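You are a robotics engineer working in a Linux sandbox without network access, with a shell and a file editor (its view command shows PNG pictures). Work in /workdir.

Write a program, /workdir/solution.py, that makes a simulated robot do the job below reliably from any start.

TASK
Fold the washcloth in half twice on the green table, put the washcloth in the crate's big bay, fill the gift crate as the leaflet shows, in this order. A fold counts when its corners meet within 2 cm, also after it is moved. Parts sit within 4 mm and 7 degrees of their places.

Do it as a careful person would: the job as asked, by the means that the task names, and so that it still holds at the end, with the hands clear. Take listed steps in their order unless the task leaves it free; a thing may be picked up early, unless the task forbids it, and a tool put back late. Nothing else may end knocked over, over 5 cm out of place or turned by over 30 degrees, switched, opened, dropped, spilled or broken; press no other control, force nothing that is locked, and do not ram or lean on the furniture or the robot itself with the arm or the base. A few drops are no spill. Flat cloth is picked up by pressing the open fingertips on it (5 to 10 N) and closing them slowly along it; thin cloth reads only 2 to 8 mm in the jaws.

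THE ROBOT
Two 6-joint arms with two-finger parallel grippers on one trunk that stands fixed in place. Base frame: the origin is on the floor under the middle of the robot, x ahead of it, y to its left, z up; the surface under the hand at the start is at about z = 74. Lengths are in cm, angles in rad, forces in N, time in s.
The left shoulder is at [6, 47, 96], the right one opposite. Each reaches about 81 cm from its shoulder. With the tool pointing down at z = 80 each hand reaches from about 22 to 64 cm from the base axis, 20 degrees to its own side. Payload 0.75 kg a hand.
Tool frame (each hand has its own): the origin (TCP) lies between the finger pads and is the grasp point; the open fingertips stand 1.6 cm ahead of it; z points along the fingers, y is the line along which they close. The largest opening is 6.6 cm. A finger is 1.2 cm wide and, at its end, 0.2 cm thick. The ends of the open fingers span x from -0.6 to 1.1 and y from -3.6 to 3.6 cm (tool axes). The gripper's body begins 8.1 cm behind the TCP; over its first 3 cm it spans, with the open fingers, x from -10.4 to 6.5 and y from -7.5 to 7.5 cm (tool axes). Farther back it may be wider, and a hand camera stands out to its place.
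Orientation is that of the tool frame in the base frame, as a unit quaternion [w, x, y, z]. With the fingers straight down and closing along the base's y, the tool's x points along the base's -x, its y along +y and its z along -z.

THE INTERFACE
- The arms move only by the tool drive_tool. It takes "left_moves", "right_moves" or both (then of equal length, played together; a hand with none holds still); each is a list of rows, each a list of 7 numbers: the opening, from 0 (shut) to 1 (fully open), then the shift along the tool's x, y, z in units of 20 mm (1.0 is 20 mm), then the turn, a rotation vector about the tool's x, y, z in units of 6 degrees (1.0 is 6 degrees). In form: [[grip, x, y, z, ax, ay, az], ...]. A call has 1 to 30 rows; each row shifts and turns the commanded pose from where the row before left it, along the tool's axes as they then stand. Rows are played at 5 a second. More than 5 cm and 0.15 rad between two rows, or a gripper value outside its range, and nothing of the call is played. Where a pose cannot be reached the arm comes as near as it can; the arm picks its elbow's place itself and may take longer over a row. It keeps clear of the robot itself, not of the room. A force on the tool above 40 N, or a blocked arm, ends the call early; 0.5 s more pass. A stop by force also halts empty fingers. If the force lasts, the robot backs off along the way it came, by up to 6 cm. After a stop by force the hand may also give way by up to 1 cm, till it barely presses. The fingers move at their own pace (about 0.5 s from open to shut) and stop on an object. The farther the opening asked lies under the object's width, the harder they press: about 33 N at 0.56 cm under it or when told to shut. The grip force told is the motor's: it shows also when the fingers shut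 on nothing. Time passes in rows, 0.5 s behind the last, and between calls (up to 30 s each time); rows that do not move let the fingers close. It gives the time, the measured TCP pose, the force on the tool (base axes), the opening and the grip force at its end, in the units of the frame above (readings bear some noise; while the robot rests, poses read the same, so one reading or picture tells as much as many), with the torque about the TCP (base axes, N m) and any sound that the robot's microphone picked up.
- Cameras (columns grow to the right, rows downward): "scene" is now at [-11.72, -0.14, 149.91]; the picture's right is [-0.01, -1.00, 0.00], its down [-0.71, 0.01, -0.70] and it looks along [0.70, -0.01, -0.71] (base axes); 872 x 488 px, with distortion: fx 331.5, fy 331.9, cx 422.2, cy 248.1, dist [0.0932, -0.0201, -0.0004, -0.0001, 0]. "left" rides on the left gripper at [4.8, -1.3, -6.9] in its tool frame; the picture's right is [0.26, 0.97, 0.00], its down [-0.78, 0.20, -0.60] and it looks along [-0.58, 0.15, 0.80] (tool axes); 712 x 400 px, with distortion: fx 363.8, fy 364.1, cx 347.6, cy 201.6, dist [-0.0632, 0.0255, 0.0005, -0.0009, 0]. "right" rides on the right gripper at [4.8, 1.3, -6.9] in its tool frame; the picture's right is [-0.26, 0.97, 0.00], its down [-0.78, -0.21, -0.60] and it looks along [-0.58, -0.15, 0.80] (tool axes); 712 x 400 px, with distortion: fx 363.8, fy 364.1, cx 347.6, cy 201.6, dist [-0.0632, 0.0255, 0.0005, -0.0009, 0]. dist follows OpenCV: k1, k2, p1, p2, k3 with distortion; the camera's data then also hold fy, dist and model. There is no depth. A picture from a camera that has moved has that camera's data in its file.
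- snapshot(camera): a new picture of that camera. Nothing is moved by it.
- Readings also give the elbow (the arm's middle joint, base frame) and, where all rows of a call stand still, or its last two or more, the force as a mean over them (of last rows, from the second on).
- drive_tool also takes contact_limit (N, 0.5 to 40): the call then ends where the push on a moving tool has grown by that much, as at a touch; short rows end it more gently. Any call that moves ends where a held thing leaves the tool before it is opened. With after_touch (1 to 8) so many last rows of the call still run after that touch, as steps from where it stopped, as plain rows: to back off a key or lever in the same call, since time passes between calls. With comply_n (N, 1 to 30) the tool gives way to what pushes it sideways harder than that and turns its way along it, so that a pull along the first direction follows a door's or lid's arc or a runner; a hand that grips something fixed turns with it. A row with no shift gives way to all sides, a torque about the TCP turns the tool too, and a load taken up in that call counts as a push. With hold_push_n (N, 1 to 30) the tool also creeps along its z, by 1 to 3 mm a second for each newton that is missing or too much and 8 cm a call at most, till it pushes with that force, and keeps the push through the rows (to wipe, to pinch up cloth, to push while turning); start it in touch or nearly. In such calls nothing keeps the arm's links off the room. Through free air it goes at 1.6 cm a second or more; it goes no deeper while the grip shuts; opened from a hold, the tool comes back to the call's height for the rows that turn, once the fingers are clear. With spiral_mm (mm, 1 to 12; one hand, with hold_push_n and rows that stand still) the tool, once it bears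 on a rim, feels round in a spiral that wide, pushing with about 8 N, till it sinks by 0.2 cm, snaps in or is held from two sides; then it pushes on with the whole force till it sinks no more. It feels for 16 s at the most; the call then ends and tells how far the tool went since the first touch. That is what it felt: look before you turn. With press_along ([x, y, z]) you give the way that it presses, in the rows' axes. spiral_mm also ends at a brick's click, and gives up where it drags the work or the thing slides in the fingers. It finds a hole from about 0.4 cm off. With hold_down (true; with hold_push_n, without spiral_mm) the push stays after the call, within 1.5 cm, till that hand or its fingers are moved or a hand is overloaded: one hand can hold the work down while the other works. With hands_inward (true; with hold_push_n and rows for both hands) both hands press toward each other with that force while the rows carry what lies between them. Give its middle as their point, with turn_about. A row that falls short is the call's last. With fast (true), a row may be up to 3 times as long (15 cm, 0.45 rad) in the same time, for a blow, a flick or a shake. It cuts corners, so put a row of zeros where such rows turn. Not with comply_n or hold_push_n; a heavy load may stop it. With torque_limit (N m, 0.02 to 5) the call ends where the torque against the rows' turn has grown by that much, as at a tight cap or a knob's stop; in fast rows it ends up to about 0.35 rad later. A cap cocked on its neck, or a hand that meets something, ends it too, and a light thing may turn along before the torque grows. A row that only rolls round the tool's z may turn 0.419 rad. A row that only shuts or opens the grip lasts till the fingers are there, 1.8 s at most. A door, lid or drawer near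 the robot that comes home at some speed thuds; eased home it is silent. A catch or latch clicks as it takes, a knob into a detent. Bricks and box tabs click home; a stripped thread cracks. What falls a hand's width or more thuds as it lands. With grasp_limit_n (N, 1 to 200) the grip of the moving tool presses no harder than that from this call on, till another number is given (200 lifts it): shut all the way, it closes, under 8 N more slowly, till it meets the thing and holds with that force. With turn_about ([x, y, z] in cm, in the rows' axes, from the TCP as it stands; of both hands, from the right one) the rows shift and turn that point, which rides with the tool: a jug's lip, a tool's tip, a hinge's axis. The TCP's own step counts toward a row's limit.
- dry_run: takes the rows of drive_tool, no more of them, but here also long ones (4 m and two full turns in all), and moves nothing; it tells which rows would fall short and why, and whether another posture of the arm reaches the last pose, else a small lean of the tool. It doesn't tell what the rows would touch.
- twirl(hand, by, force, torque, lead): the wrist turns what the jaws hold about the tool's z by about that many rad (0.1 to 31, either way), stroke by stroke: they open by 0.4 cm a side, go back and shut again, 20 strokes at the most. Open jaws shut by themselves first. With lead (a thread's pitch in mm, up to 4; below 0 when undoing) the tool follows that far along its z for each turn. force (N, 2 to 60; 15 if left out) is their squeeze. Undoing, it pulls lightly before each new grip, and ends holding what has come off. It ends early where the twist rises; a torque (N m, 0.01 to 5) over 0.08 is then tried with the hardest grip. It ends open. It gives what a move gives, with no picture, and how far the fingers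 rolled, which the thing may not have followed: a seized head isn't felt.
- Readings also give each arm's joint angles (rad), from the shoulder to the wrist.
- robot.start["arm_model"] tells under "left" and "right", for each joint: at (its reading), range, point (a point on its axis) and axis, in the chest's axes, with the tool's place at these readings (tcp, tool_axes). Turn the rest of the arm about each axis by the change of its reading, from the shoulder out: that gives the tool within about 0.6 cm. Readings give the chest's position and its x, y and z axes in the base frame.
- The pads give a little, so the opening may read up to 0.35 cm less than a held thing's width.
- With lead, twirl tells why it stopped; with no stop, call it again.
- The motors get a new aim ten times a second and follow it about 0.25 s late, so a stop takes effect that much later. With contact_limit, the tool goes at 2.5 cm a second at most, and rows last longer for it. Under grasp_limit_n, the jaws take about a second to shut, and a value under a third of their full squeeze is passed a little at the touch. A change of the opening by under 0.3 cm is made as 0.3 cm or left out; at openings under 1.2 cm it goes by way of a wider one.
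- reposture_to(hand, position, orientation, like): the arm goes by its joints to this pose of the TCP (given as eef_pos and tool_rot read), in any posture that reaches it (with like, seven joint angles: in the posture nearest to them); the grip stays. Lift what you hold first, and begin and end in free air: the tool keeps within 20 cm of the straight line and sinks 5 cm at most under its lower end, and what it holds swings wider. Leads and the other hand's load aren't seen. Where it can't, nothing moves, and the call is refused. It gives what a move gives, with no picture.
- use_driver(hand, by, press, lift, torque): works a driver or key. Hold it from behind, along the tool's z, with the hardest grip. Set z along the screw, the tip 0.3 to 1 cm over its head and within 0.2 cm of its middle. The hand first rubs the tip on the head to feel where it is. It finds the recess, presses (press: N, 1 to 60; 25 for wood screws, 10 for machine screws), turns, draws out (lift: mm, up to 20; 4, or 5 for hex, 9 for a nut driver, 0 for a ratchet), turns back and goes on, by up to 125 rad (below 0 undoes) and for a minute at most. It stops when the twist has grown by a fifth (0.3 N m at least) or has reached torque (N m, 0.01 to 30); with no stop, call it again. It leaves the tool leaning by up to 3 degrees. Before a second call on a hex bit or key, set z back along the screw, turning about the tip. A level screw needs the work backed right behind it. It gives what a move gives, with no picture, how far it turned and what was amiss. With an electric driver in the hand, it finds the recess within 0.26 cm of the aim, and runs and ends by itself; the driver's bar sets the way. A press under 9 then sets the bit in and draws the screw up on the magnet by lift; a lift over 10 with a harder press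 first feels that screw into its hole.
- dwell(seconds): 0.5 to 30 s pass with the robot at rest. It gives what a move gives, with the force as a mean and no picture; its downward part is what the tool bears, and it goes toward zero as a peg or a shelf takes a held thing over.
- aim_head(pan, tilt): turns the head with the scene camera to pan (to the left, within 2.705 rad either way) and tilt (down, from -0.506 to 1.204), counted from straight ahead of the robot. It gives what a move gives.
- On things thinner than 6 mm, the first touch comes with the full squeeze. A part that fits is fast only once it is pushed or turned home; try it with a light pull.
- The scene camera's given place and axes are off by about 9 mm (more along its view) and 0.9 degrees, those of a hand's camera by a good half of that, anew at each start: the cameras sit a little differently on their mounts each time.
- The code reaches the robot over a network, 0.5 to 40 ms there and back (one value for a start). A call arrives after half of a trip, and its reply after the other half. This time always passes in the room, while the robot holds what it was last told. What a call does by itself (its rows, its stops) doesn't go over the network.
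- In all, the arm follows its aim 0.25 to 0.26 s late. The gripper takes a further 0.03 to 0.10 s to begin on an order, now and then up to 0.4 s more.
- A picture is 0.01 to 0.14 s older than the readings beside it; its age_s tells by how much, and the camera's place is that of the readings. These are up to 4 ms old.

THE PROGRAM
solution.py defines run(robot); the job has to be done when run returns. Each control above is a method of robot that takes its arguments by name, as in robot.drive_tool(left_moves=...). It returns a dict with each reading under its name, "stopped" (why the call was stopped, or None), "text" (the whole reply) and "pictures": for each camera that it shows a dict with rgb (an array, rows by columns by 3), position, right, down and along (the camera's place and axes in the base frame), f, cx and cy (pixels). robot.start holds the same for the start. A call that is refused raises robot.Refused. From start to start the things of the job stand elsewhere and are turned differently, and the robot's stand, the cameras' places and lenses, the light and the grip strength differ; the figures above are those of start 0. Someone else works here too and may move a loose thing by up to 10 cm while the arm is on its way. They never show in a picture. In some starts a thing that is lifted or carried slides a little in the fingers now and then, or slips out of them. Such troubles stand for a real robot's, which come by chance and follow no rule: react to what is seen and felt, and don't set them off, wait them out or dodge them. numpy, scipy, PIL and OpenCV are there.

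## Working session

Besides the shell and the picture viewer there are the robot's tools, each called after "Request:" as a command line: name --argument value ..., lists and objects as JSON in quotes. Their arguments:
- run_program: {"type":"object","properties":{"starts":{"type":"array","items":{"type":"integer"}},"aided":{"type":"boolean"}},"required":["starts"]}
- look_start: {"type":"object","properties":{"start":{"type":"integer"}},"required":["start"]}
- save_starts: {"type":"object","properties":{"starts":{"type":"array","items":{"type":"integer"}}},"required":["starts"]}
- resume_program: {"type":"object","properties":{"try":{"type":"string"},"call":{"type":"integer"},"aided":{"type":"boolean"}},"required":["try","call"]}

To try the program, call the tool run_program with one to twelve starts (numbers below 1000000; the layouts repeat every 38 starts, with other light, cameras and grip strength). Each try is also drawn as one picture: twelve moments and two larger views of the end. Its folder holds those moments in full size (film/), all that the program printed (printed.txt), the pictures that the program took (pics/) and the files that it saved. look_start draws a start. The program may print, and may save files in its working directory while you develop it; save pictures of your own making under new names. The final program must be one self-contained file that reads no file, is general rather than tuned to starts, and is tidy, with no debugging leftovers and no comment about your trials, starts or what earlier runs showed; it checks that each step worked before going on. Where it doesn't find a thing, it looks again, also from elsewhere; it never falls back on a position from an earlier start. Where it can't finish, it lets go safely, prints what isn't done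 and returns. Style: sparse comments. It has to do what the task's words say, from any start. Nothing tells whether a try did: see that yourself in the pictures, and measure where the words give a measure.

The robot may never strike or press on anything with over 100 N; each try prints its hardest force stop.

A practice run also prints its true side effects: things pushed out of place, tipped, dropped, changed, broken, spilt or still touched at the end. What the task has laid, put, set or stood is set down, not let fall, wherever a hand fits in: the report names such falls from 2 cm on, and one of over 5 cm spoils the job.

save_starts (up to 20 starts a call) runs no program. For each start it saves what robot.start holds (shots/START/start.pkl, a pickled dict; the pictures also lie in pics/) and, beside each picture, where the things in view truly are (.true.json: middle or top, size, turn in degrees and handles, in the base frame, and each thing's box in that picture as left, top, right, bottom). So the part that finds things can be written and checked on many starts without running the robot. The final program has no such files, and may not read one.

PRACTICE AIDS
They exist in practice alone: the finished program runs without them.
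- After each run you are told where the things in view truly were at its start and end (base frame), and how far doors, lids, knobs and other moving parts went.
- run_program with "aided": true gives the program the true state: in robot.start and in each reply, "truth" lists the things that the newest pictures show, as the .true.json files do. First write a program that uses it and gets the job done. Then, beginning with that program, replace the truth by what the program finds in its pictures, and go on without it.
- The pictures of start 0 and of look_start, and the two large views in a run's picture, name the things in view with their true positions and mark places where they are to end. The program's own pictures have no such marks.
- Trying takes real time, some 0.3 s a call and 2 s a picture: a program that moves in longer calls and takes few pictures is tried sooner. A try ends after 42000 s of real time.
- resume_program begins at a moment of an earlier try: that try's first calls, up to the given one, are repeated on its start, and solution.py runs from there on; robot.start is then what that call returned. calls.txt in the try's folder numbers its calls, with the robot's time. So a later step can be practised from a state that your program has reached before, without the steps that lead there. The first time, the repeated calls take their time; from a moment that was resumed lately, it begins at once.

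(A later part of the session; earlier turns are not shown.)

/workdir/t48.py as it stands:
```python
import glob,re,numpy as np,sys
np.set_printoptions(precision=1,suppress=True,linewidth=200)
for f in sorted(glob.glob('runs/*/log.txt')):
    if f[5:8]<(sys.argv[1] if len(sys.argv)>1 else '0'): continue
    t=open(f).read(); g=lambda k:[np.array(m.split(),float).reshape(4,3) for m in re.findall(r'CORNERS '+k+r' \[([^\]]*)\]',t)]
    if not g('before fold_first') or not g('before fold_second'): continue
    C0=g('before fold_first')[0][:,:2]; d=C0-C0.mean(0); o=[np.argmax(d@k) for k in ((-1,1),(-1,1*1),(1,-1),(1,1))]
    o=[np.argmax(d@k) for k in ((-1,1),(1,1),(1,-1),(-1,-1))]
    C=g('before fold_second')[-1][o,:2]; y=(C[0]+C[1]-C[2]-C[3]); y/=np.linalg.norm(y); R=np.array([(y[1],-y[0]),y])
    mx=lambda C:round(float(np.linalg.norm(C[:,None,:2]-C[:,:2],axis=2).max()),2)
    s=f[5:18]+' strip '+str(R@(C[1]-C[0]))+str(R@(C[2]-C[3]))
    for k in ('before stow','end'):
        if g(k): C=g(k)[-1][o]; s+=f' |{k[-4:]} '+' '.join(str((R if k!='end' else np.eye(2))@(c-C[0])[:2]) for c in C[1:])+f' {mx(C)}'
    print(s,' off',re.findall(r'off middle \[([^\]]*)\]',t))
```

```bash
cd /workdir; cat build.sh; cat src/f_cloth.py; cat src/i_job.py; cat full.py m25.py spy.py
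```

```text
#!/bin/bash
# build.sh [extra files...]: concatenates src/*.py (and dev mains) into solution.py
python3 - "$@" <<'PY'
import sys,glob,re
parts=[]
for f in sorted(glob.glob('src/[a-z]_*.py'))+sys.argv[1:]:
    t=''.join(l for l in open(f) if not l.startswith('from src.'))
    parts.append(t.strip('\n'))
open('solution.py','w').write('\n\n\n'.join(parts)+'\n')
PY
python3 -m py_compile solution.py && wc -l solution.py
from src.e_setup import *


# The washcloth

SHEET = 29.6
SKEW = 28
STRIP = np.array([(x, y, z) for y in np.linspace(-15.4, 15.4, 22) for x in np.linspace(-2, 21, 17)
                  for z in ((0.5,) if x < 14 else (1.2, 5))])


def sharp_corner(P, corner, inward):
    """Where the two edges that leave a corner of an outline meet."""
    lines = []
    for turn in (45, -45):
        d = rz(turn)[:2, :2] @ inward
        n = vec(-d[1], d[0])
        along, off, fit = (P - corner) @ d, (P - corner) @ n, vec(0, 0)
        for within in (1.5, 0.6, 0.25):
            m = (along > 1) & (along < 6) & (np.abs(off - np.polyval(fit, along)) < np.minimum(within, 0.8 * along))
            if m.sum() < 15 or np.ptp(along[m]) < 1.5:
                return corner
            fit = np.polyfit(along[m], off[m], 1)
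        lines.append((n - fit[0] * d, fit[1]))
    return corner + np.linalg.solve([line[0] for line in lines], [line[1] for line in lines])


def squared(P):
    """The frame of the smallest rectangle round an outline, its x most nearly ahead, and the outline in it."""
    middle, _, _, yaw = rectangle(P)
    T = pose((*middle, TABLE), rexp(Z * ((yaw + np.pi / 4) % (np.pi / 2) - np.pi / 4)))
    return T, apply(inv(T), P)


def ends(Q, row, within=1.2):
    """The right and the left end of an outline along one of its rows; NaN where it does not show."""
    y = Q[np.abs(Q[:, 0] - row) < within, 1]
    return [np.median(y[m]) if m.sum() > 3 else np.nan for m in (y < y.min(initial=99) + 0.8, y > y.max(initial=-99) - 0.8)]


def edge_pose(T, row, y, height, roll, lean):
    """Fingertips at a place of the frame T, closing along its y; a roll swings them that way."""
    return T @ tip_pose(vec(row, y, height), rx(roll) @ facing(0, lean))


def edge_pinch(T, row, edge, lean, opening, bunch, heights, rolls):
    """Poses for a pinch in which one finger pins the cloth while the other pushes its edge up against it."""
    return [edge_pose(T, row, edge - 0.55 + (opening + k * (opening - bunch)) / 2, np.interp(k, (0, 1), heights),
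                      np.interp(k, (0, 1), rolls), lean) for k in np.linspace(0, 1, 11)]


def crease_pinch(T, row, edge, lean):
    return edge_pinch(T, row, edge, lean, 6.5, 1.6, (0.6, 0.8), (8, 12))


def fold_way(T, row, right, middle, lean):
    """Poses that carry the strip's right end from above its middle over to the left end."""
    stop = 2 * middle - right - 4.65
    return [edge_pose(T, row + 0.7, y, height, roll, lean)
            for y, height, roll in ((middle - 6, 9, 10), (middle, 9, 18), (stop - 3, 6, 27), (stop, 2.6, 30))]


def followed(before, after):
    """How the left end of an outline has moved."""
    after = after[after[:, 1] > after[:, 1].max() - 9]
    M, tree = pose(Y * (after[:, 1].max() - before[:, 1].max())), cKDTree(before)
    for _ in range(40):
        gap, nearest = tree.query(apply(inv(M), after))
        near = gap <= np.percentile(gap, 90)
        P, Q = before[nearest[near]], after[near]
        C = (P - P.mean(0)).T @ (Q - Q.mean(0))
        R = rexp(Z * np.arctan2(C[0, 1] - C[1, 0], C[0, 0] + C[1, 1]))
        M = pose(Q.mean(0) - R @ P.mean(0), R)
    return M


def off_middle(Q, tips):
    """How far the line midway between an outline's near and far edge lies beyond each fingertip."""
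    rows = [(y, Q[np.abs(Q[:, 1] - y) < 0.5, 0]) for y in np.arange(-11.0, 12)]
    middles = [(y, (np.median(x[x < -4]) + np.median(x[x > 4])) / 2) for y, x in rows if (x < -4).any() and (x > 4).any()]
    if len(middles) < 6:
        return np.zeros(len(tips))
    slope, offset = theilslopes(*np.array(middles).T[::-1], method="joint")[:2]
    return offset + slope * tips[:, 1] - tips[:, 0]


def drape_way(arm, T, half, lean):
    """Poses that lay the hanging cloth down toward the robot; a flat descent keeps its edges from tucking in."""
    return [T @ tip_pose(vec(x, arm.side * half, height), ry(-tilt) @ facing(-90 * arm.side, lean))
            for x, height, tilt in ((19, 15.8, 12), (18, 14.8, 15), (9.6, 11.8, 25), (0, 1.2, 30))]


class Folding(Setup):
    def outline(self, height, bare=False):
        """The cloth's outline in the scene camera's picture; with bare, only where the table shows beside it."""
        view = self.world.look()
        mask = cv2.morphologyEx(view.mask("cloth").astype(np.uint8), cv2.MORPH_OPEN, np.ones((3, 3)))
        if mask.sum() < 300:
            return np.zeros((0, 3))
        warm = view.img[..., 0] + view.img[..., 1] - 2 * view.img[..., 2]
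        level = (np.median(warm[mask > 0]) + np.median(warm[view.mask("table")])) / 2
        warm = np.where(cv2.dilate(mask, np.ones((5, 5))) > 0, warm, 0)
        warm = np.where(cv2.morphologyEx(mask, cv2.MORPH_CLOSE, np.ones((7, 7))) > 0, np.maximum(warm, level + 20), warm)
        uv = (blobs(cv2.resize(warm.astype(np.float32), None, fx=3, fy=3) > level, 0)[0] - 1) / 3
        if bare:
            uv = uv[view.sample(uv, cv2.blur(view.mask("table").astype(np.float32), (7, 7))) > 0.2]
        return on_plane(view, self.world.camera(view), uv, TABLE + height)

    def pinch(self, poses, outline, opening, bunch, push, least):
        """Presses the open fingertips on the cloth, closes them along it and lifts. Tells whether all hands hold."""
        body = self.body
        above = {arm: shifted(T[0], 3.2 * Z) for arm, T in poses.items()}
        for arm in poses:
            arm.opening = opening
        self.travel(above)
        body.settle(above, 0.2)
        now = self.outline(outline[0, 2] - TABLE, bare=True)
        if len(now) < 50 or np.median(cKDTree(outline).query(now)[0]) > 0.5:
            return False
        stopped = self.sweep({arm: T[:1] for arm, T in poses.items()}, 0.8)
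        stopped = stopped or body.play({arm: [arm.aim] * 4 for arm in poses}, hold_push_n=push)
        stopped = stopped or body.play({arm: [arm.joints(U) for U in T[1:] + T[-1:]] for arm, T in poses.items()},
                                       {arm: [*np.linspace(opening, bunch, 11)[1:], 0] for arm in poses},
                                       hold_push_n=push)
        body.note("pinch", stopped, [(untwist(inv(T[-1]) @ arm.tool())[:3], arm.width) for arm, T in poses.items()])
        if stopped or min(arm.width for arm in poses) < least:
            body.play({arm: [arm.aim] * 2 for arm in poses}, {arm: [opening] for arm in poses})
        stopped = self.sweep({arm: [shifted(T[-1], 3.5 * Z)] for arm, T in poses.items()}, 1.2) or stopped
        for arm in poses:
            body.anchor(arm)
        body.note("lifted", stopped, [arm.width for arm in poses])
        return not stopped and all(least <= arm.width < bunch + 1 for arm in poses)

    def strip_places(self):
        """Frames in which the cloth can be laid down as a strip and folded again, the roomiest first."""
        world, places = self.world, []
        crate = world.place("crate")
        finger = np.array([(x, -18.7, 0) for x in (6, 10.5)])
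        for yaw in range(-20, 21, 5):
            for x in np.arange(27.5, 44, 1.5):
                for y in crate[1, 3] + np.arange(33, 41, 0.4):
                    T = pose((x, y, TABLE), rz(yaw))
                    P = apply(T, STRIP)
                    if P[:, 0].min() > world.front + 1:
                        room = min(1.2, world.clearance(P, floor=False) + 0.3,
                                   apply(inv(crate) @ T, finger)[:, 1].min() - 17.0)
                        places.append((room - 0.015 * abs(yaw) - 0.03 * x - 0.02 * y, room, T))
        for _, room, T in sorted(places, key=lambda place: -place[0]):
            if room > -0.5 and self.second_plan(T, 6.8, -15.4, 0) is not None:
                yield T

    def second_plan(self, T, row, right, middle):
        """The pinch for the second fold, its lean, and the frame to which the strip is drawn to be within reach."""
        arm = self.right
        for least, lean in ((least, lean) for least in (0.2, -0.2) for lean in (5, 15, 25)):
            pinch = edge_pinch(T, row, right, lean, 5.4, 0.9, (0.3, 0.4), (4, 8))
            for pull in np.arange(0, 13, 1.5) if self.fits(arm, pinch[:1], 5.4, least=least) else ():
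                U = T @ pose(-pull * Y)
                way = fold_way(U, row, right, middle, lean)
                if self.fits(arm, [*way, shifted(way[-1], 5 * T[:3, 1])], 1) and self.fits(
                        arm, crease_pinch(U, row, middle + 1.5, max(lean, 12))[::10], 6.5):
                    return pinch, lean, U
        return None

    def drape_plan(self, T, corners):
        """For both hands: poses that pinch the cloth on its middle line, and those that lay it down."""
        pinches = {}
        for arm, (near, far) in ((self.left, corners[[0, 3]]), (self.right, corners[[1, 2]])):
            pinches[arm] = []
            for least, inset, lean in product((0.5, 0.1), (3.6, 4.1, 5.45), (9, 13, 5, 17, 21, 25, 29)):
                p = vec(*(near + far) / 2 - arm.side * vec(0.25, inset), 0.25 + 0.45 * np.sin(np.radians(lean - 5)))
                pinch = [T @ tip_pose(p, facing(-90 * arm.side - SKEW * max(0, 1 - k / 9), lean)) @ pose(-0.45 * X)
                         for k in range(11)]
                if self.fits(arm, [pinch[0], pinch[-1]], 5, least=least) and arm.reaches(shifted(pinch[-1], 10 * Z)):
                    pinches[arm].append((pinch, SHEET / 2 - inset - 0.5, lean))
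        for strip in self.strip_places() if all(pinches.values()) else ():
            plan = {}
            for arm in self.arms:
                for pinch, half, lean in pinches[arm][:14]:
                    way = drape_way(arm, strip, half, lean)
                    if self.fits(arm, way, 1):
                        plan[arm] = pinch, [shifted(pinch[-1], 10 * Z), *way]
                        break
            if len(plan) == 2:
                return plan
        raise Trouble("there is no room to fold the washcloth")

    def fold_first(self, outline, picky):
        """Lifts the cloth by its middle line, so that the halves hang together, and lays it down.
        The fingers start askew: that shifts the halves by what the outer one loses in the second fold."""
        T, Q = squared(outline)
        Q = Q[:, :2]
        corners = np.array([sharp_corner(Q, Q[np.argmax(Q @ d)], -unit(vec(*d)))
                            for d in ((-1, 1), (-1, -1), (1, -1), (1, 1))])
        plan = self.drape_plan(T, corners)
        pinches = {arm: plan[arm][0] for arm in plan}
        if self.pinch(pinches, outline, 5.0, 0, 9, 0.15):
            self.drape(T, plan, picky)
        else:
            self.spread(pinches)

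    def drape(self, T, plan, picky):
        pinches = {arm: plan[arm][0] for arm in plan}
        if not self.held_evenly(T, pinches) and picky:
            return self.spread(pinches)
        if not self.sweep({arm: plan[arm][1][:2] for arm in plan}, 2.0):
            self.sweep({arm: plan[arm][1][2:] for arm in plan})
        self.body.play({arm: [arm.aim] * 3 + arm.line(shifted(arm.target(), 4 * Z), step=1.5) for arm in plan},
                       {arm: [1, 1.8] for arm in plan})

    def held_evenly(self, T, pinches):
        """Tells whether both halves are equally long. The hands lean out of the way, so that the far edge shows."""
        keys = {}
        for arm, pinch in pinches.items():
            poses = [shifted(pinch[-1] @ pose(1.6 * Z, ry(-lean)) @ pose(-1.6 * Z), 3.7 * Z) for lean in (22, 15, 8, 0)]
            keys[arm] = [next((U for U in poses if self.fits(arm, [U], 1)), poses[-1])]
        self.sweep(keys)
        tips = apply(inv(T), [apply(arm.tool(), 1.6 * Z) for arm in pinches])
        off = off_middle(apply(inv(T), self.outline(0.3, bare=True)), tips)
        self.body.note("off middle", off, tips)
        return np.abs(off).max() < 1.15

    def spread(self, pinches):
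        """Undoes a pinch: the fingers open while they press, which pushes the cloth flat again."""
        shut = {arm: pinch[-1:] for arm, pinch in pinches.items()}
        if any(arm.opening == 0 for arm in pinches) and not self.sweep(shut, 0.8):
            self.body.play({arm: [arm.aim] * 13 for arm in pinches},
                           {arm: [0, *np.linspace(0.6, OPEN, 11)] for arm in pinches}, hold_push_n=4)
        self.sweep({arm: [shifted(T[0], 5 * Z)] for arm, T in shut.items()}, 1.2)
        for arm in pinches:
            self.body.anchor(arm)

    def fold_second(self, outline):
        """Carries the strip's right end over until the crease lies on the strip's middle."""
        arm = self.right
        T, Q = squared(outline)
        row = Q[:, 0].max() - 6.7
        (right, _), (_, left), middle = ends(Q, row), ends(Q, row - 3, 2.5), np.mean(ends(Q, row + 4))
        plan = self.second_plan(T, row, right, middle)
        if plan is None:
            raise Trouble("there is no room for the second fold")
        pinch, lean, drawn = plan
        if self.pinch({arm: pinch}, outline, 5.4, 0.9, 7, 0.53) and not self.sweep(
                {arm: fold_way(drawn, row, right, middle, lean)[:1]}):
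            T = T @ followed(Q, apply(inv(T), self.outline(outline[0, 2] - TABLE, bare=True)))
            self.body.note("drawn", untwist(inv(drawn) @ T), row, right, middle, left)
            stopped = self.sweep({arm: fold_way(T, row, right, middle, lean)[1:]})
            for _ in range(0 if stopped else 2):
                Q = apply(inv(T), self.outline(1.2, bare=True))
                crease, end = ends(Q[Q[:, 1] < middle + 4], row + 0.5, 2)[0], ends(Q, row - 3, 2.5)[1]
                short = 2 * (middle + np.nan_to_num(end - left) - crease) + 0.2
                self.body.note("crease", crease, middle, end - left, short)
                goal = shifted(arm.target(), min(short, 2.5) * T[:3, 1])
                if not short > 0.5 or not arm.reaches(goal @ pose((0, 2.2, 0))):
                    break
                self.sweep({arm: [goal]}, 0.6)
        self.release(arm, 5.0, 1)

    def release(self, arm, opening, side):
        """Opens while the finger that lies on the cloth stays where it is, and draws back."""
        T, widths = arm.target(), np.linspace(min(arm.width, opening), opening, 5)
        path = [arm.joints(T @ pose(Y * side * (width - widths[0]) / 2)) for width in widths[1:]]
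        path += arm.line(arm.tool(path[-1]) @ pose(-7 * Z), start=path[-1])
        self.body.play({arm: path}, {arm: widths[1:]})

    def stow(self, outline):
        """Takes the folded cloth by its last crease and draws it over the crate's rim into the big bay,
        just so far that its loose edges slide down the wall, which squares them."""
        arm, world = self.right, self.world
        T, Q = squared(outline)

        def way(lean, x=1.3, end=5.5):
            return [edge_pose(world.place("crate"), x, y, height, roll, lean) for y, height, roll in
                    ((22, 7.3, 10), (14.1, 7.3, 5), (8.5, 4.3, 5), (end, 1.9, 8))]

        for lean in (5, 12, 19, 26):
            pinch = crease_pinch(T, 0, ends(Q, 0)[0], lean)
            if self.fits(arm, [pinch[0], pinch[-1], shifted(pinch[-1], 3.5 * Z)], 6.5) and self.fits(arm, way(lean), 1.5):
                break
        else:
            raise Trouble("the folded washcloth is out of reach")
        end = 5.5
        if self.pinch({arm: pinch}, outline, 6.5, 1.6, 7, 0.7) and not self.sweep({arm: way(lean)[:1]}):
            world.track(world.look(), "crate")
            Q = apply(inv(world.place("crate")), self.outline(1.3))
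            x, y, _ = max(Q[Q[:, 1] > 26], key=lambda p: p[0] + p[1], default=(8.6, 28.5, 0))
            self.body.note("trailing", x, y)
            end = np.interp(y, (27.8, 29.1, 30.2), (6.3, 4.3, 3.2))
            self.sweep({arm: way(lean, np.clip(10.2 - x, 0.8, 2.3), end)[1:]})
        self.release(arm, 6.4, max(-1, (1.7 - end) / 2.5))

    def smooth(self):
        """Strokes the upper layers of the stowed cloth toward the bay's corner."""
        arm, crate = self.right, self.world.place("crate")
        above, *stroke = (crate @ tip_pose(vec(*p), facing(45)) for p in
                          ((4.6, 9.7, 6), (4.6, 9.7, 1.9), (5.9, 12.4, 1.9), (5.9, 12.4, 6)))
        arm.opening = 0
        self.travel({arm: above})
        self.body.go(arm, *stroke, step=0.6)
        arm.opening = OPEN

    def pack_cloth(self):
        """Does to the cloth whatever its shape shows to be next."""
        folds = 0
        for attempt in range(10):
            self.survey()
            for pan in PANS:
                self.gaze(pan)
                outline = self.outline((0.3, 0.8, 1.3)[folds])
                if len(outline):
                    break
            else:
                raise Trouble("the washcloth was not found")
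            T, Q = squared(outline)
            size = np.ptp(Q[:, :2], axis=0)
            self.body.note("cloth", T[:2, 3], size)
            if folds == 2 and (np.abs(apply(inv(self.world.place("crate")), T[:3, 3])[:2] - (0, 6.7)) < 4).all():
                return self.smooth()
            halved = size < 0.65 * SHEET
            folds = int(halved.sum())
            if (size < np.where(halved, 0.42, 0.85) * SHEET).any() or (halved[1] and not halved[0]):
                raise Trouble("the washcloth lies crumpled")
            if folds:
                (self.fold_second, self.stow)[folds - 1](outline)
            else:
                self.fold_first(outline, picky=attempt < 3)
        raise Trouble("the washcloth could not be picked up")
from src.h_jars import *


# The job

class Job(Packing):
    def steps(self):
        plates = [(name, self.pack_plate, index) for index, name in enumerate(
            ("the long divider", "the first short divider", "the second short divider", "the gift card"))]
        jars = [(f"the {paint} jar", self.pack_jar, paint) for paint in JARS]
        return [("finding things", self.prepare), ("the washcloth", self.pack_cloth), *plates[:3], *jars, plates[3],
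                ("clearing the hands", self.park)]

    def set_down(self, arm):
        """Lowers what a hand holds onto the nearest free spot of the table."""
        world, T = self.world, arm.target()
        if world.holder is arm and arm.width > 0.04:
            low = shifted(T, Z * (TABLE - apply(T, arm.load)[:, 2].min()))
            shifts = (table_spots(world.front + 6, 64, -45, 45, 3) - low[:3, 3]) * (1, 1, 0)
            poses = (shifted(low, d) for d in shifts[np.argsort(np.linalg.norm(shifts, axis=1))])
            goal = next((U for U in poses if self.fits(arm, [U, shifted(U, 4 * Z)], OPEN, least=1.5)), None)
            if goal is not None:
                self.travel({arm: shifted(goal, 4 * Z)})
            self.body.play({arm: arm.line(low if goal is None else goal, step=0.5)}, contact_limit=15)

    def open_hand(self, arm):
        if self.world.holder is arm:
            self.world.drop()
        if arm.opening == 0:
            self.body.grip(arm, min(OPEN, arm.width + 1.2))
            self.body.go(arm, arm.target() @ pose(-7 * Z), step=1.8)

    def let_go(self):
        for arm, action in product(self.arms, (self.set_down, self.open_hand, self.park)):
            try:
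                action(arm)
            except (Trouble, self.body.robot.Refused):
                continue


def run(robot):
    job = Job(robot)
    steps = job.steps()
    for done, (_, step, *arguments) in enumerate(steps):
        try:
            step(*arguments)
        except (Trouble, robot.Refused) as trouble:
            job.let_go()
            print(f"Stopped: {trouble}. Not done: {', '.join(name for name, *_ in steps[done:])}.")
            return
Setup.fresh=False
def tc(job,tag):
    t=job.body.robot.truth.get('washcloth',[{}])[0]; C=np.array(t.get('own_corners',np.zeros((4,3))))
    D=C[:,None]-C; note('CORNERS',tag,C.ravel(),'xy',np.linalg.norm(D[...,:2],axis=2)[np.triu_indices(4,1)],'3d',np.linalg.norm(D,axis=2).max())
def traced(job):
    for name in ('fold_first','fold_second','stow'):
        def wrap(f,name=name):
            def g(*a,**k):
                tc(job,'before '+name); checkpoint(job,'pre_'+name); f(*a,**k)
            return g
        setattr(job,name,wrap(getattr(job,name)))
def do_steps(job,first=0,skip=(),last=99):
    traced(job)
    for k,(name,step,*a) in enumerate(job.steps()):
        if k<first or k in skip or k>last: continue
        try: step(*a)
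        except (Trouble,job.body.robot.Refused) as e:
            note('TROUBLE',name,e); print('TROUBLE',name,e); checkpoint(job,f'trouble{k}'); job.let_go()
            if k in (0,2,3,4): return
        if k==1: tc(job,'end')
        note('DONE',name,job.body.robot.last['time']); checkpoint(job,f's{k}')
@guarded
def run(robot):
    do_steps(Job(robot))
import pickle, time, traceback, os
np.set_printoptions(precision=2, suppress=True, linewidth=220)
LOG = open('log.txt', 'w'); TIMES = open('times.txt', 'w')
def fmt(w):
    if isinstance(w, (float, np.floating)): return f'{w:.2f}'
    if isinstance(w, np.ndarray): return np.array2string(w, precision=2).replace('\n', '')
    if isinstance(w, (list, tuple)): return '(' + ' '.join(map(fmt, w)) + ')'
    return str(w)
class Spy:
    def __init__(s, robot): s.r, s.start, s.Refused, s.n, s.last, s.truth = robot, robot.start, robot.Refused, 0, robot.start, {}; s.keep(robot.start)
    def keep(s, r):
        t = r.get('truth')
        if t:
            new = {}
            for x in (t['things'] if isinstance(t, dict) else t): new.setdefault(x['name'], []).append(x)
            s.truth.update(new)
    def __getattr__(s, name):
        def f(**k):
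            s.n += 1; t0 = time.time()
            try: r = getattr(s.r, name)(**k)
            except s.Refused as e:
                note('REFUSED', name, e); raise
            s.keep(r); TIMES.write(f"{s.n} {name} {r.get('time', 0):.1f} {time.time() - t0:.1f} {time.time() % 1e4:.0f}\n"); TIMES.flush()
            if 'time' in r: s.last = r
            if r.get('stopped'): note('STOPPED', name, r['stopped'])
            return r
        return f
SPY = [None]
def note(*w):
    LOG.write(f'{SPY[0].n:03d} ' + ' '.join(map(fmt, w)) + '\n'); LOG.flush()
Body.note = lambda self, *w: note(*w)
def checkpoint(job, tag):
    r = job.body.robot; job.body.robot = None
    pickle.dump(job.__dict__, open(f'cp_{tag}.pkl', 'wb')) if False else pickle.dump(dump(job), open(f'cp_{tag}.pkl', 'wb'))
    job.body.robot = r; note('CHECKPOINT', tag, 'call', r.n)
def dump(job):
    import copy
    plain = lambda o: {k: v for k, v in o.__dict__.items() if is_plain(v)}
    return dict(job=plain(job), world=plain(job.world), body=plain(job.body), arms=[plain(a) for a in job.arms], holder=job.world.holder and job.world.holder.name, shapes={k:(v.boxes,v.tubes,v.step) for k,v in job.world.shapes.items()})
def is_plain(v):
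    if isinstance(v, dict): return all(is_plain(k) and is_plain(x) for k, x in v.items())
    if isinstance(v, (list, tuple, set)): return all(map(is_plain, v))
    return v is None or isinstance(v, (np.ndarray, np.generic, str, int, float, bool))
def restore(job, path, call):
    d = pickle.loads(path); d['body'].pop('robot', None)
    if len(d['world']['x'])==48: d['world']['x']=np.r_[d['world']['x'],np.zeros(6)]; d['world']['cov']=np.pad(d['world']['cov'],(0,6)); d['world']['tones']=d['body'].pop('tones')
    for k,v in d.get('shapes',{}).items(): job.world.shapes[k]=Shape(*v)
    job.__dict__.update(d['job']); job.world.__dict__.update(d['world']); job.body.__dict__.update(d['body'])
    for a, x in zip(job.arms, d['arms']):
        a.__dict__.update(x); a.error = job.world.x[PARTS[a.name]]
    job.world.holder=getattr(job,d['holder']) if d.get('holder') else None
    job.body.robot.n = call
def guarded(f):
    def run(robot):
        SPY[0] = Spy(robot)
        try: f(SPY[0])
        except Exception:
            LOG.write(traceback.format_exc()); LOG.flush(); print(traceback.format_exc()[-300:])
    return run
```

Request:
run_program --starts '[63,59]' --aided true

```text
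start 63: the program ran to its end; ended at 501 s after 341 calls; force stops 0; side effects: none; picture: runs/069_start63/film.png
truly, at the start (base frame, cm): washcloth middle [47.4, -3.1, 74.4], its own corners [[32.9, 12.0, 74.3], [32.2, -17.4, 74.3], [61.4, -17.9, 74.4], [62.7, 11.0, 74.3]], 100% lying open; green table top [65.5, -13.0, 74.0], turned -90.0 degrees; crate's big bay top [38.3, -33.3, 74.6], turned -90.0 degrees; long divider middle [39.4, 29.5, 76.5], turned -58.0 degrees; short divider middle [33.8, 29.8, 76.5], turned -58.0 degrees; short divider middle [30.0, 27.4, 76.5], turned -58.0 degrees; gift card middle [37.5, 19.8, 77.2], turned -58.0 degrees; bath oil bottle middle [77.4, -44.0, 78.9], turned 175.0 degrees; bath foam bottle middle [66.0, -32.4, 78.9], turned -144.0 degrees; bath salt jar middle [53.6, -49.1, 77.7], turned 129.0 degrees; body scrub jar middle [63.7, -50.8, 77.7], turned 89.0 degrees; body butter jar middle [53.7, -27.4, 77.2], turned 116.0 degrees; clay mask jar middle [54.6, -40.3, 77.2], turned -157.0 degrees; gift crate middle [38.0, -40.0, 76.6], turned -90.0 degrees; divider rack middle [35.5, 27.1, 74.7], turned -58.0 degrees
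truly, at the end (base frame, cm): washcloth middle [39.7, -30.6, 75.9], its own corners [[46.0, -24.3, 75.1], [47.4, -24.6, 77.5], [47.1, -23.8, 77.3], [46.7, -23.8, 76.6]], 25% lying open; green table top [65.5, -13.0, 74.0], turned -90.0 degrees; crate's big bay top [38.3, -33.3, 74.6], turned -91.0 degrees; long divider middle [38.2, -50.0, 76.7], turned 180.0 degrees; short divider middle [41.4, -50.1, 76.7], turned -90.0 degrees; short divider middle [35.0, -50.0, 76.7], turned 89.0 degrees; gift card middle [28.0, -33.9, 78.0], turned -90.0 degrees; bath oil bottle middle [44.5, -47.0, 79.5], turned 123.0 degrees; bath foam bottle middle [44.4, -53.5, 79.5], turned -113.0 degrees; bath salt jar middle [38.3, -46.9, 78.3], turned 177.0 degrees; body scrub jar middle [38.2, -53.3, 78.3], turned 48.0 degrees; body butter jar middle [31.7, -46.8, 77.8], turned 101.0 degrees; clay mask jar middle [31.8, -53.3, 77.8], turned 150.0 degrees; gift crate middle [38.0, -40.0, 76.6], turned -91.0 degrees; divider rack middle [35.3, 27.0, 74.7], turned -58.0 degrees

start 59: the program ran to its end; ended at 505 s after 337 calls; force stops 0; side effects: none; picture: runs/069_start59/film.png
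truly, at the start (base frame, cm): washcloth middle [51.9, 6.8, 74.4], its own corners [[37.6, 22.1, 74.3], [36.4, -7.2, 74.3], [65.7, -8.2, 74.4], [67.4, 20.7, 74.3]], 99% lying open; green table top [65.5, -3.0, 74.0], turned -90.0 degrees; crate's big bay top [38.3, -23.3, 74.6], turned -90.0 degrees; long divider middle [39.1, 37.0, 76.5], turned -64.0 degrees; short divider middle [33.7, 37.9, 76.5], turned -64.0 degrees; short divider middle [29.6, 35.9, 76.5], turned -64.0 degrees; gift card middle [36.3, 27.6, 77.2], turned -64.0 degrees; bath oil bottle middle [71.6, -35.3, 78.9], turned -99.0 degrees; bath foam bottle middle [65.4, -22.9, 78.9], turned 82.0 degrees; bath salt jar middle [57.4, -34.5, 77.7], turned -71.0 degrees; body scrub jar middle [58.2, -45.9, 77.7], turned -144.0 degrees; body butter jar middle [62.3, -13.2, 77.2], turned -163.0 degrees; clay mask jar middle [69.1, -49.1, 77.2], turned -63.0 degrees; lane divider middle [61.0, -80.5, 76.9], turned -90.0 degrees; lane divider middle [61.0, -85.5, 76.9], turned -90.0 degrees; divider rack middle [35.1, 35.0, 74.7], turned -64.0 degrees
truly, at the end (base frame, cm): washcloth middle [40.5, -20.9, 76.0], its own corners [[46.7, -13.9, 76.8], [48.0, -15.9, 78.0], [47.9, -14.6, 77.7], [47.4, -14.1, 77.4]], 25% lying open; green table top [65.5, -3.0, 74.0], turned -90.0 degrees; crate's big bay top [38.6, -23.3, 74.6], turned -91.0 degrees; long divider middle [38.4, -40.1, 76.7], turned 180.0 degrees; short divider middle [41.7, -40.1, 76.7], turned -91.0 degrees; short divider middle [35.3, -40.1, 76.7], turned 89.0 degrees; gift card middle [28.3, -23.9, 78.0], turned -90.0 degrees; bath oil bottle middle [45.0, -37.1, 79.5], turned -59.0 degrees; bath foam bottle middle [44.9, -43.5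, 79.5], turned 103.0 degrees; bath salt jar middle [38.5, -36.7, 78.3], turned -41.0 degrees; body scrub jar middle [38.3, -43.4, 78.3], turned 169.0 degrees; body butter jar middle [31.9, -36.8, 77.8], turned 121.0 degrees; clay mask jar middle [31.8, -43.3, 77.8], turned -107.0 degrees; divider rack middle [34.8, 34.9, 74.7], turned -63.0 degrees; gift crate middle [38.3, -30.0, 76.6], turned -91.0 degrees
```

```bash
cd /workdir; cat lg.sh; python3 t48.py 069; ./lg.sh 069_start59 'CORNERS|off middle|crease|trailing|drawn|cloth|TROUB|STOP|REFUS' 220;  ./lg.sh 069_start63 'CORNERS|off middle|crease|trailing|drawn|cloth|TROUB|STOP|REFUS' 220
```

```text
#!/bin/bash
# lg.sh RUN [pattern]: short view of logs
for f in runs/$1*/log.txt; do echo "== $f"; grep -E "${2:-TROUBLE|STOPPED|REFUSED|CORNERS|DONE|wide|placed|seated|Error|line [0-9]}" $f | cut -c1-${3:-170}; done
069_start59/l strip [1.3 1.2][0.5 1.1] |stow [1.3 1.2] [1.5 0.2] [ 1.2 -0.6] 1.8 |end [ 0.7 -0.2] [ 1.2 -0.8] [ 1.3 -2. ] 2.39  off ['0.05 0.31']
069_start63/l strip [1.2 0.9][0.8 1.2] |stow [1.1 0.9] [1.3 0.3] [ 0.6 -0.6] 1.58 |end [0.8 0.4] [1.1 0.4] [ 1.4 -0.3] 1.43  off ['0.25 0.35']
== runs/069_start59/log.txt
022 cloth [51.89  7.19] [30.73 29.55]
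022 CORNERS before fold_first [37.6 22.1 74.3 36.4 -7.2 74.3 65.7 -8.2 74.4 67.4 20.7 74.3] xy [29.32 41.32 29.83 29.32 41.71 28.95] 3d 41.71
035 off middle [0.05 0.31] [[ -0.55  10.5    3.88] [ -0.38 -10.4    3.9 ]]
041 cloth [39.21  7.12] [15.4  31.17]
041 CORNERS before fold_second [44.6 21.1 74.3 45.5 -8.5 74.4 46.  -7.4 74.9 45.9 22.3 74.7] xy [29.61 28.53  1.77  1.21 30.8  29.7 ] 3d 30.80
054 drawn [ 0.96  2.63  0.    0.    0.   -0.05] 1.00 -15.46 0.06 15.31
056 crease 0.17 0.06 0.23 0.45
060 cloth [40.83  5.65] [16.35 15.64]
060 CORNERS before stow [46.3 12.1 74.3 47.5 11.5 76.3 47.8 12.3 75.4 47.6 13.3 74.8] xy [1.34 1.51 1.77 0.85 1.8  1.02] 3d 2.41
072 trailing 7.84 29.50
077 cloth [ 40.66 -21.3 ] [16.88 15.04]
079 CORNERS end [ 46.3 -13.9  76.8  47.6 -15.9  78.1  47.5 -14.7  77.7  47.  -14.1  77.4] xy [2.39 1.44 0.73 1.2  1.9  0.78] 3d 2.72
079 DONE the washcloth 130.20
085 drawn 0.19 (true [ 0.5 67.   7.5] est [ 0.51 66.95  7.52] yaw -64.00 -64.00 tilt 0 0.20 crate [ 38.3 -30.1])
113 drawn 0.19 (true [-4.8 67.9  7.3] est [-4.67 67.94  7.29] yaw -63.00 -63.30 tilt 1 0.70 crate [ 38.3 -30.1])
142 drawn 0.24 (true [-8.6 65.8  7.4] est [-8.52 65.85  7.43] yaw -63.00 116.50 tilt 0 0.20 crate [ 38.3 -30.1])
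281 STOPPED drive_tool stopped in row 3 (right hand): the force on the tool changed by as much as was asked; the commanded pose now lies on the row's line, as far along as the tool got
314 drawn 0.10 (true [-2.2 57.4  8.2] est [-2.13 57.49  8.05] yaw -63.00 -63.20 tilt 1 0.20 crate [ 38.3 -30.1])
== runs/069_start63/log.txt
022 cloth [48.16 -3.13] [30.78 29.57]
022 CORNERS before fold_first [ 32.9  12.   74.3  32.2 -17.4  74.3  61.4 -17.9  74.4  62.7  11.   74.3] xy [29.41 41.31 29.82 29.2  41.68 28.93] 3d 41.68
034 off middle [0.25 0.35] [[ -0.55  10.48   3.84] [ -0.33 -10.43   3.92]]
040 cloth [39.17 -3.37] [15.66 30.88]
040 CORNERS before fold_second [ 44.1  11.2  74.3  44.2 -18.6  74.4  45.  -17.4  74.9  45.3  12.1  74.8] xy [29.8  28.61  1.5   1.44 30.72 29.5 ] 3d 30.72
050 drawn [-0.07  1.21  0.    0.    0.   -0.02] 1.13 -15.35 0.04 15.33
052 crease 0.02 0.04 0.14 0.51
054 crease 0.45 0.04 0.50 0.38
058 cloth [39.36  4.41] [16.32 15.69]
058 CORNERS before stow [44.4 11.4 74.3 45.  10.8 76.2 45.7 11.7 75.5 45.5 12.3 74.8] xy [0.85 1.33 1.42 1.14 1.58 0.63] 3d 2.11
070 trailing 8.61 28.48
075 cloth [ 40.74 -31.89] [17.04 14.93]
077 CORNERS end [ 45.9 -24.2  75.1  47.3 -24.5  77.5  47.  -23.8  77.3  46.7 -23.8  76.6] xy [1.43 1.17 0.89 0.76 0.92 0.3 ] 3d 2.79
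077 DONE the washcloth 126.70
083 drawn 0.19 (true [ 0.9 69.3  7.4] est [ 0.89 69.38  7.36] yaw -58.00 -58.30 tilt 0 0.10 crate [ 38.3 -40. ])
106 drawn 0.19 (true [-4.6 69.7  7.4] est [-5.04 69.79  7.41] yaw -57.00 -57.60 tilt 0 0.40 crate [ 38.2 -40. ])
136 drawn 0.21 (true [-8.4 67.2  7.4] est [-8.69 67.18  7.41] yaw -58.00 122.10 tilt 0 0.20 crate [ 38.2 -40. ])
171 STOPPED drive_tool stopped in row 6 (right hand): the held thing left the tool; the commanded pose is now the measured one
318 drawn 0.08 (true [-0.8 59.8  8.3] est [-1.19 59.66  8.21] yaw -57.00 -57.90 tilt 0 0.40 crate [ 38.2 -40. ])
```

View /workdir/runs/069_start59/film.png

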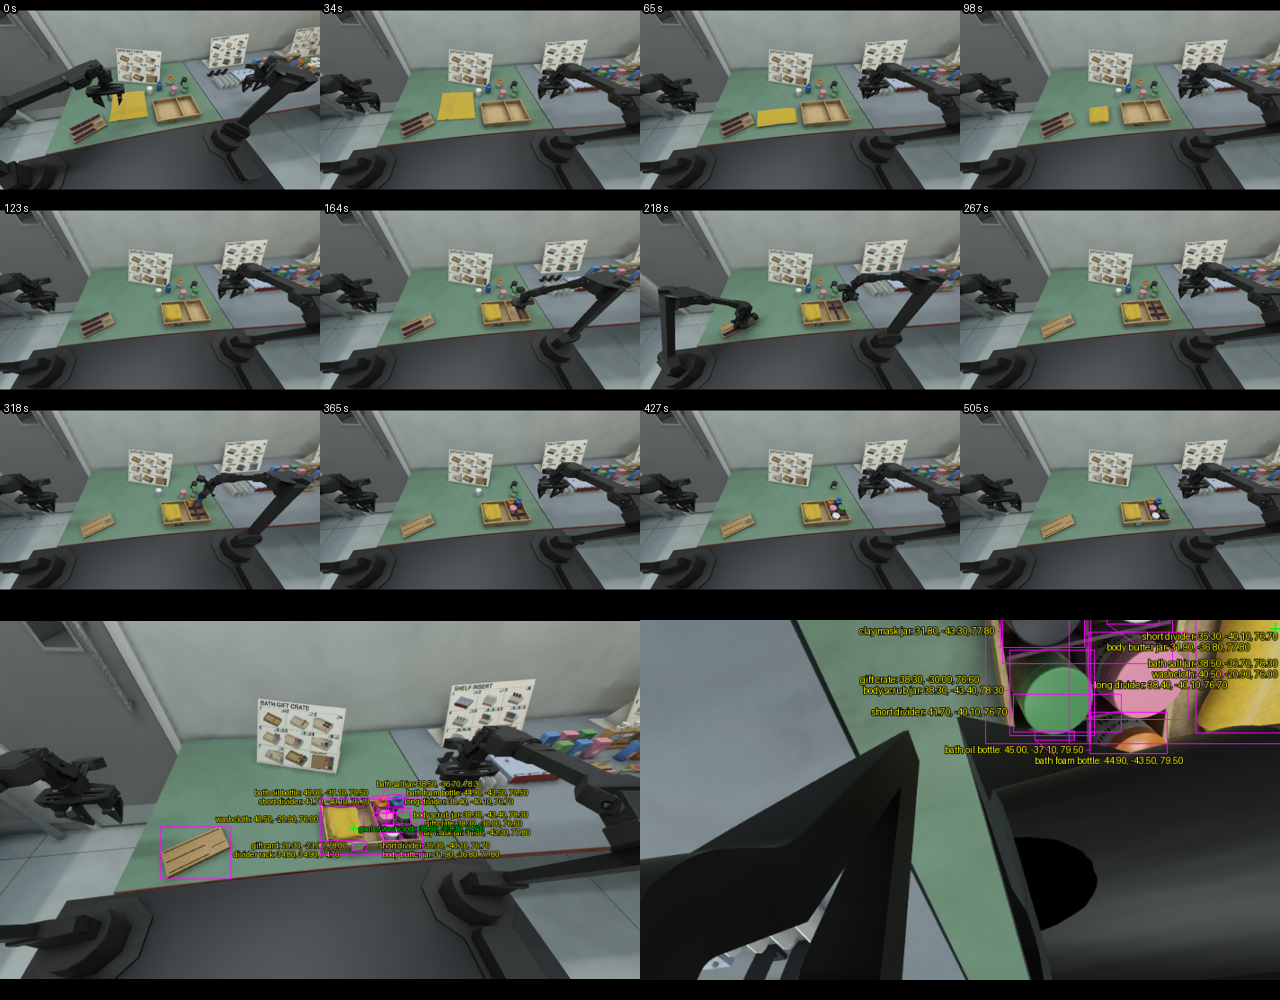

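```bash
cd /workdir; ls runs/069_start59/pics | head -80 | tr '\n' ' '; cat pics.py; cat cl.py; sed -n 55,80p runs/069_start59/calls.txt | cut -c1-150
```

```text
000_left.json 000_left.png 000_right.json 000_right.png 000_scene.json 000_scene.png 004_left.json 004_left.png 005_right.json 005_right.png 008_scene.json 008_scene.png 010_left.json 010_left.png 011_right.json 011_right.png 014_left.json 014_left.png 015_right.json 015_right.png 018_left.json 018_left.png 019_right.json 019_right.png 023_left.json 023_left.png 026_scene.json 026_scene.png 027_scene.json 027_scene.png 033_scene.json 033_scene.png 042_scene.json 042_scene.png 049_scene.json 049_scene.png 050_scene.json 050_scene.png 057_scene.json 057_scene.png 065_scene.json 065_scene.png 067_scene.json 067_scene.png 071_scene.json 071_scene.png 072_scene.json 072_scene.png 077_scene.json 077_scene.png 085_scene.json 085_scene.png 086_scene.json 086_scene.png 091_scene.json 091_scene.png 092_scene.json 092_scene.png 097_left.json 097_left.png 104_scene.json 104_scene.png 105_right.json 105_right.png 112_scene.json 112_scene.png 113_right.json 113_right.png 123_scene.json 123_scene.png 124_right.json 124_right.png 126_right.json 126_right.png 128_left.json 128_left.png 135_scene.json 135_scene.png 136_right.json 136_right.png import sys,glob,cv2
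from dev import grid
# pics.py run cols scale names...
run=sorted(glob.glob('runs/'+sys.argv[1]+'*'))[0]; n=int(sys.argv[2]); k=float(sys.argv[3])
fs=[]
for a in sys.argv[4:] or ['']:
    crop=None
    if ':' in a: a,c=a.split(':'); crop=list(map(int,c.split(',')))
    for f in sorted(glob.glob(f'{run}/{a}.png' if '/' in a else f'{run}/pics/*{a}*.png')): fs.append((f,crop))
ims=[]
for f,c in fs:
    im=cv2.imread(f)
    if c: im=im[c[1]:c[3],c[0]:c[2]]
    im=cv2.resize(im,None,fx=k,fy=k,interpolation=cv2.INTER_AREA if k<1 else cv2.INTER_CUBIC)
    cv2.putText(im,f.split('/')[-1][:-4],(3,14),0,.45,(0,0,255),1); ims.append(im)
grid(ims,n); print(len(ims))
import glob,cv2,numpy as np,sys
from dev import grid
fs=sorted(glob.glob(f'/workdir/runs/{sys.argv[1]}*/pics/*scene.png')); y0=int(sys.argv[3]) if len(sys.argv)>3 else 0
ims=[]
for f in fs[-int(sys.argv[2]):]:
    im=cv2.imread(f)[230:350,420+y0:570+y0]; im=cv2.resize(im,None,fx=2.2,fy=2.2,interpolation=cv2.INTER_CUBIC); cv2.putText(im,f.split('/')[-1][:3],(3,14),0,.45,(0,0,255),1); ims.append(im)
grid(ims,4)
55 90.8 s drive_tool
56 90.8 s snapshot
57 92.9 s drive_tool
58 98.1 s drive_tool
59 98.1 s snapshot
60 98.5 s snapshot
61 103.1 s drive_tool
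62 104.0 s drive_tool
63 104.8 s drive_tool
64 104.8 s snapshot
65 106.5 s drive_tool
66 107.8 s drive_tool
67 110.5 s drive_tool
68 111.7 s drive_tool
69 112.4 s reposture_to
70 114.6 s drive_tool
71 114.6 s snapshot
72 114.8 s snapshot
73 118.5 s drive_tool
74 120.4 s drive_tool
75 122.6 s drive_tool
76 122.6 s snapshot
77 123.0 s snapshot
78 125.8 s drive_tool
79 130.2 s drive_tool
80 134.4 s drive_tool
```

```bash
cd /workdir; python3 pics.py 069_start59 3 3.2 072_scene:380,220,510,330 077_scene:380,220,510,330 085_scene:380,220,510,330 091_scene:380,220,510,330 104_scene:380,220,510,330 112_scene:380,220,510,330
```

```text
6
```

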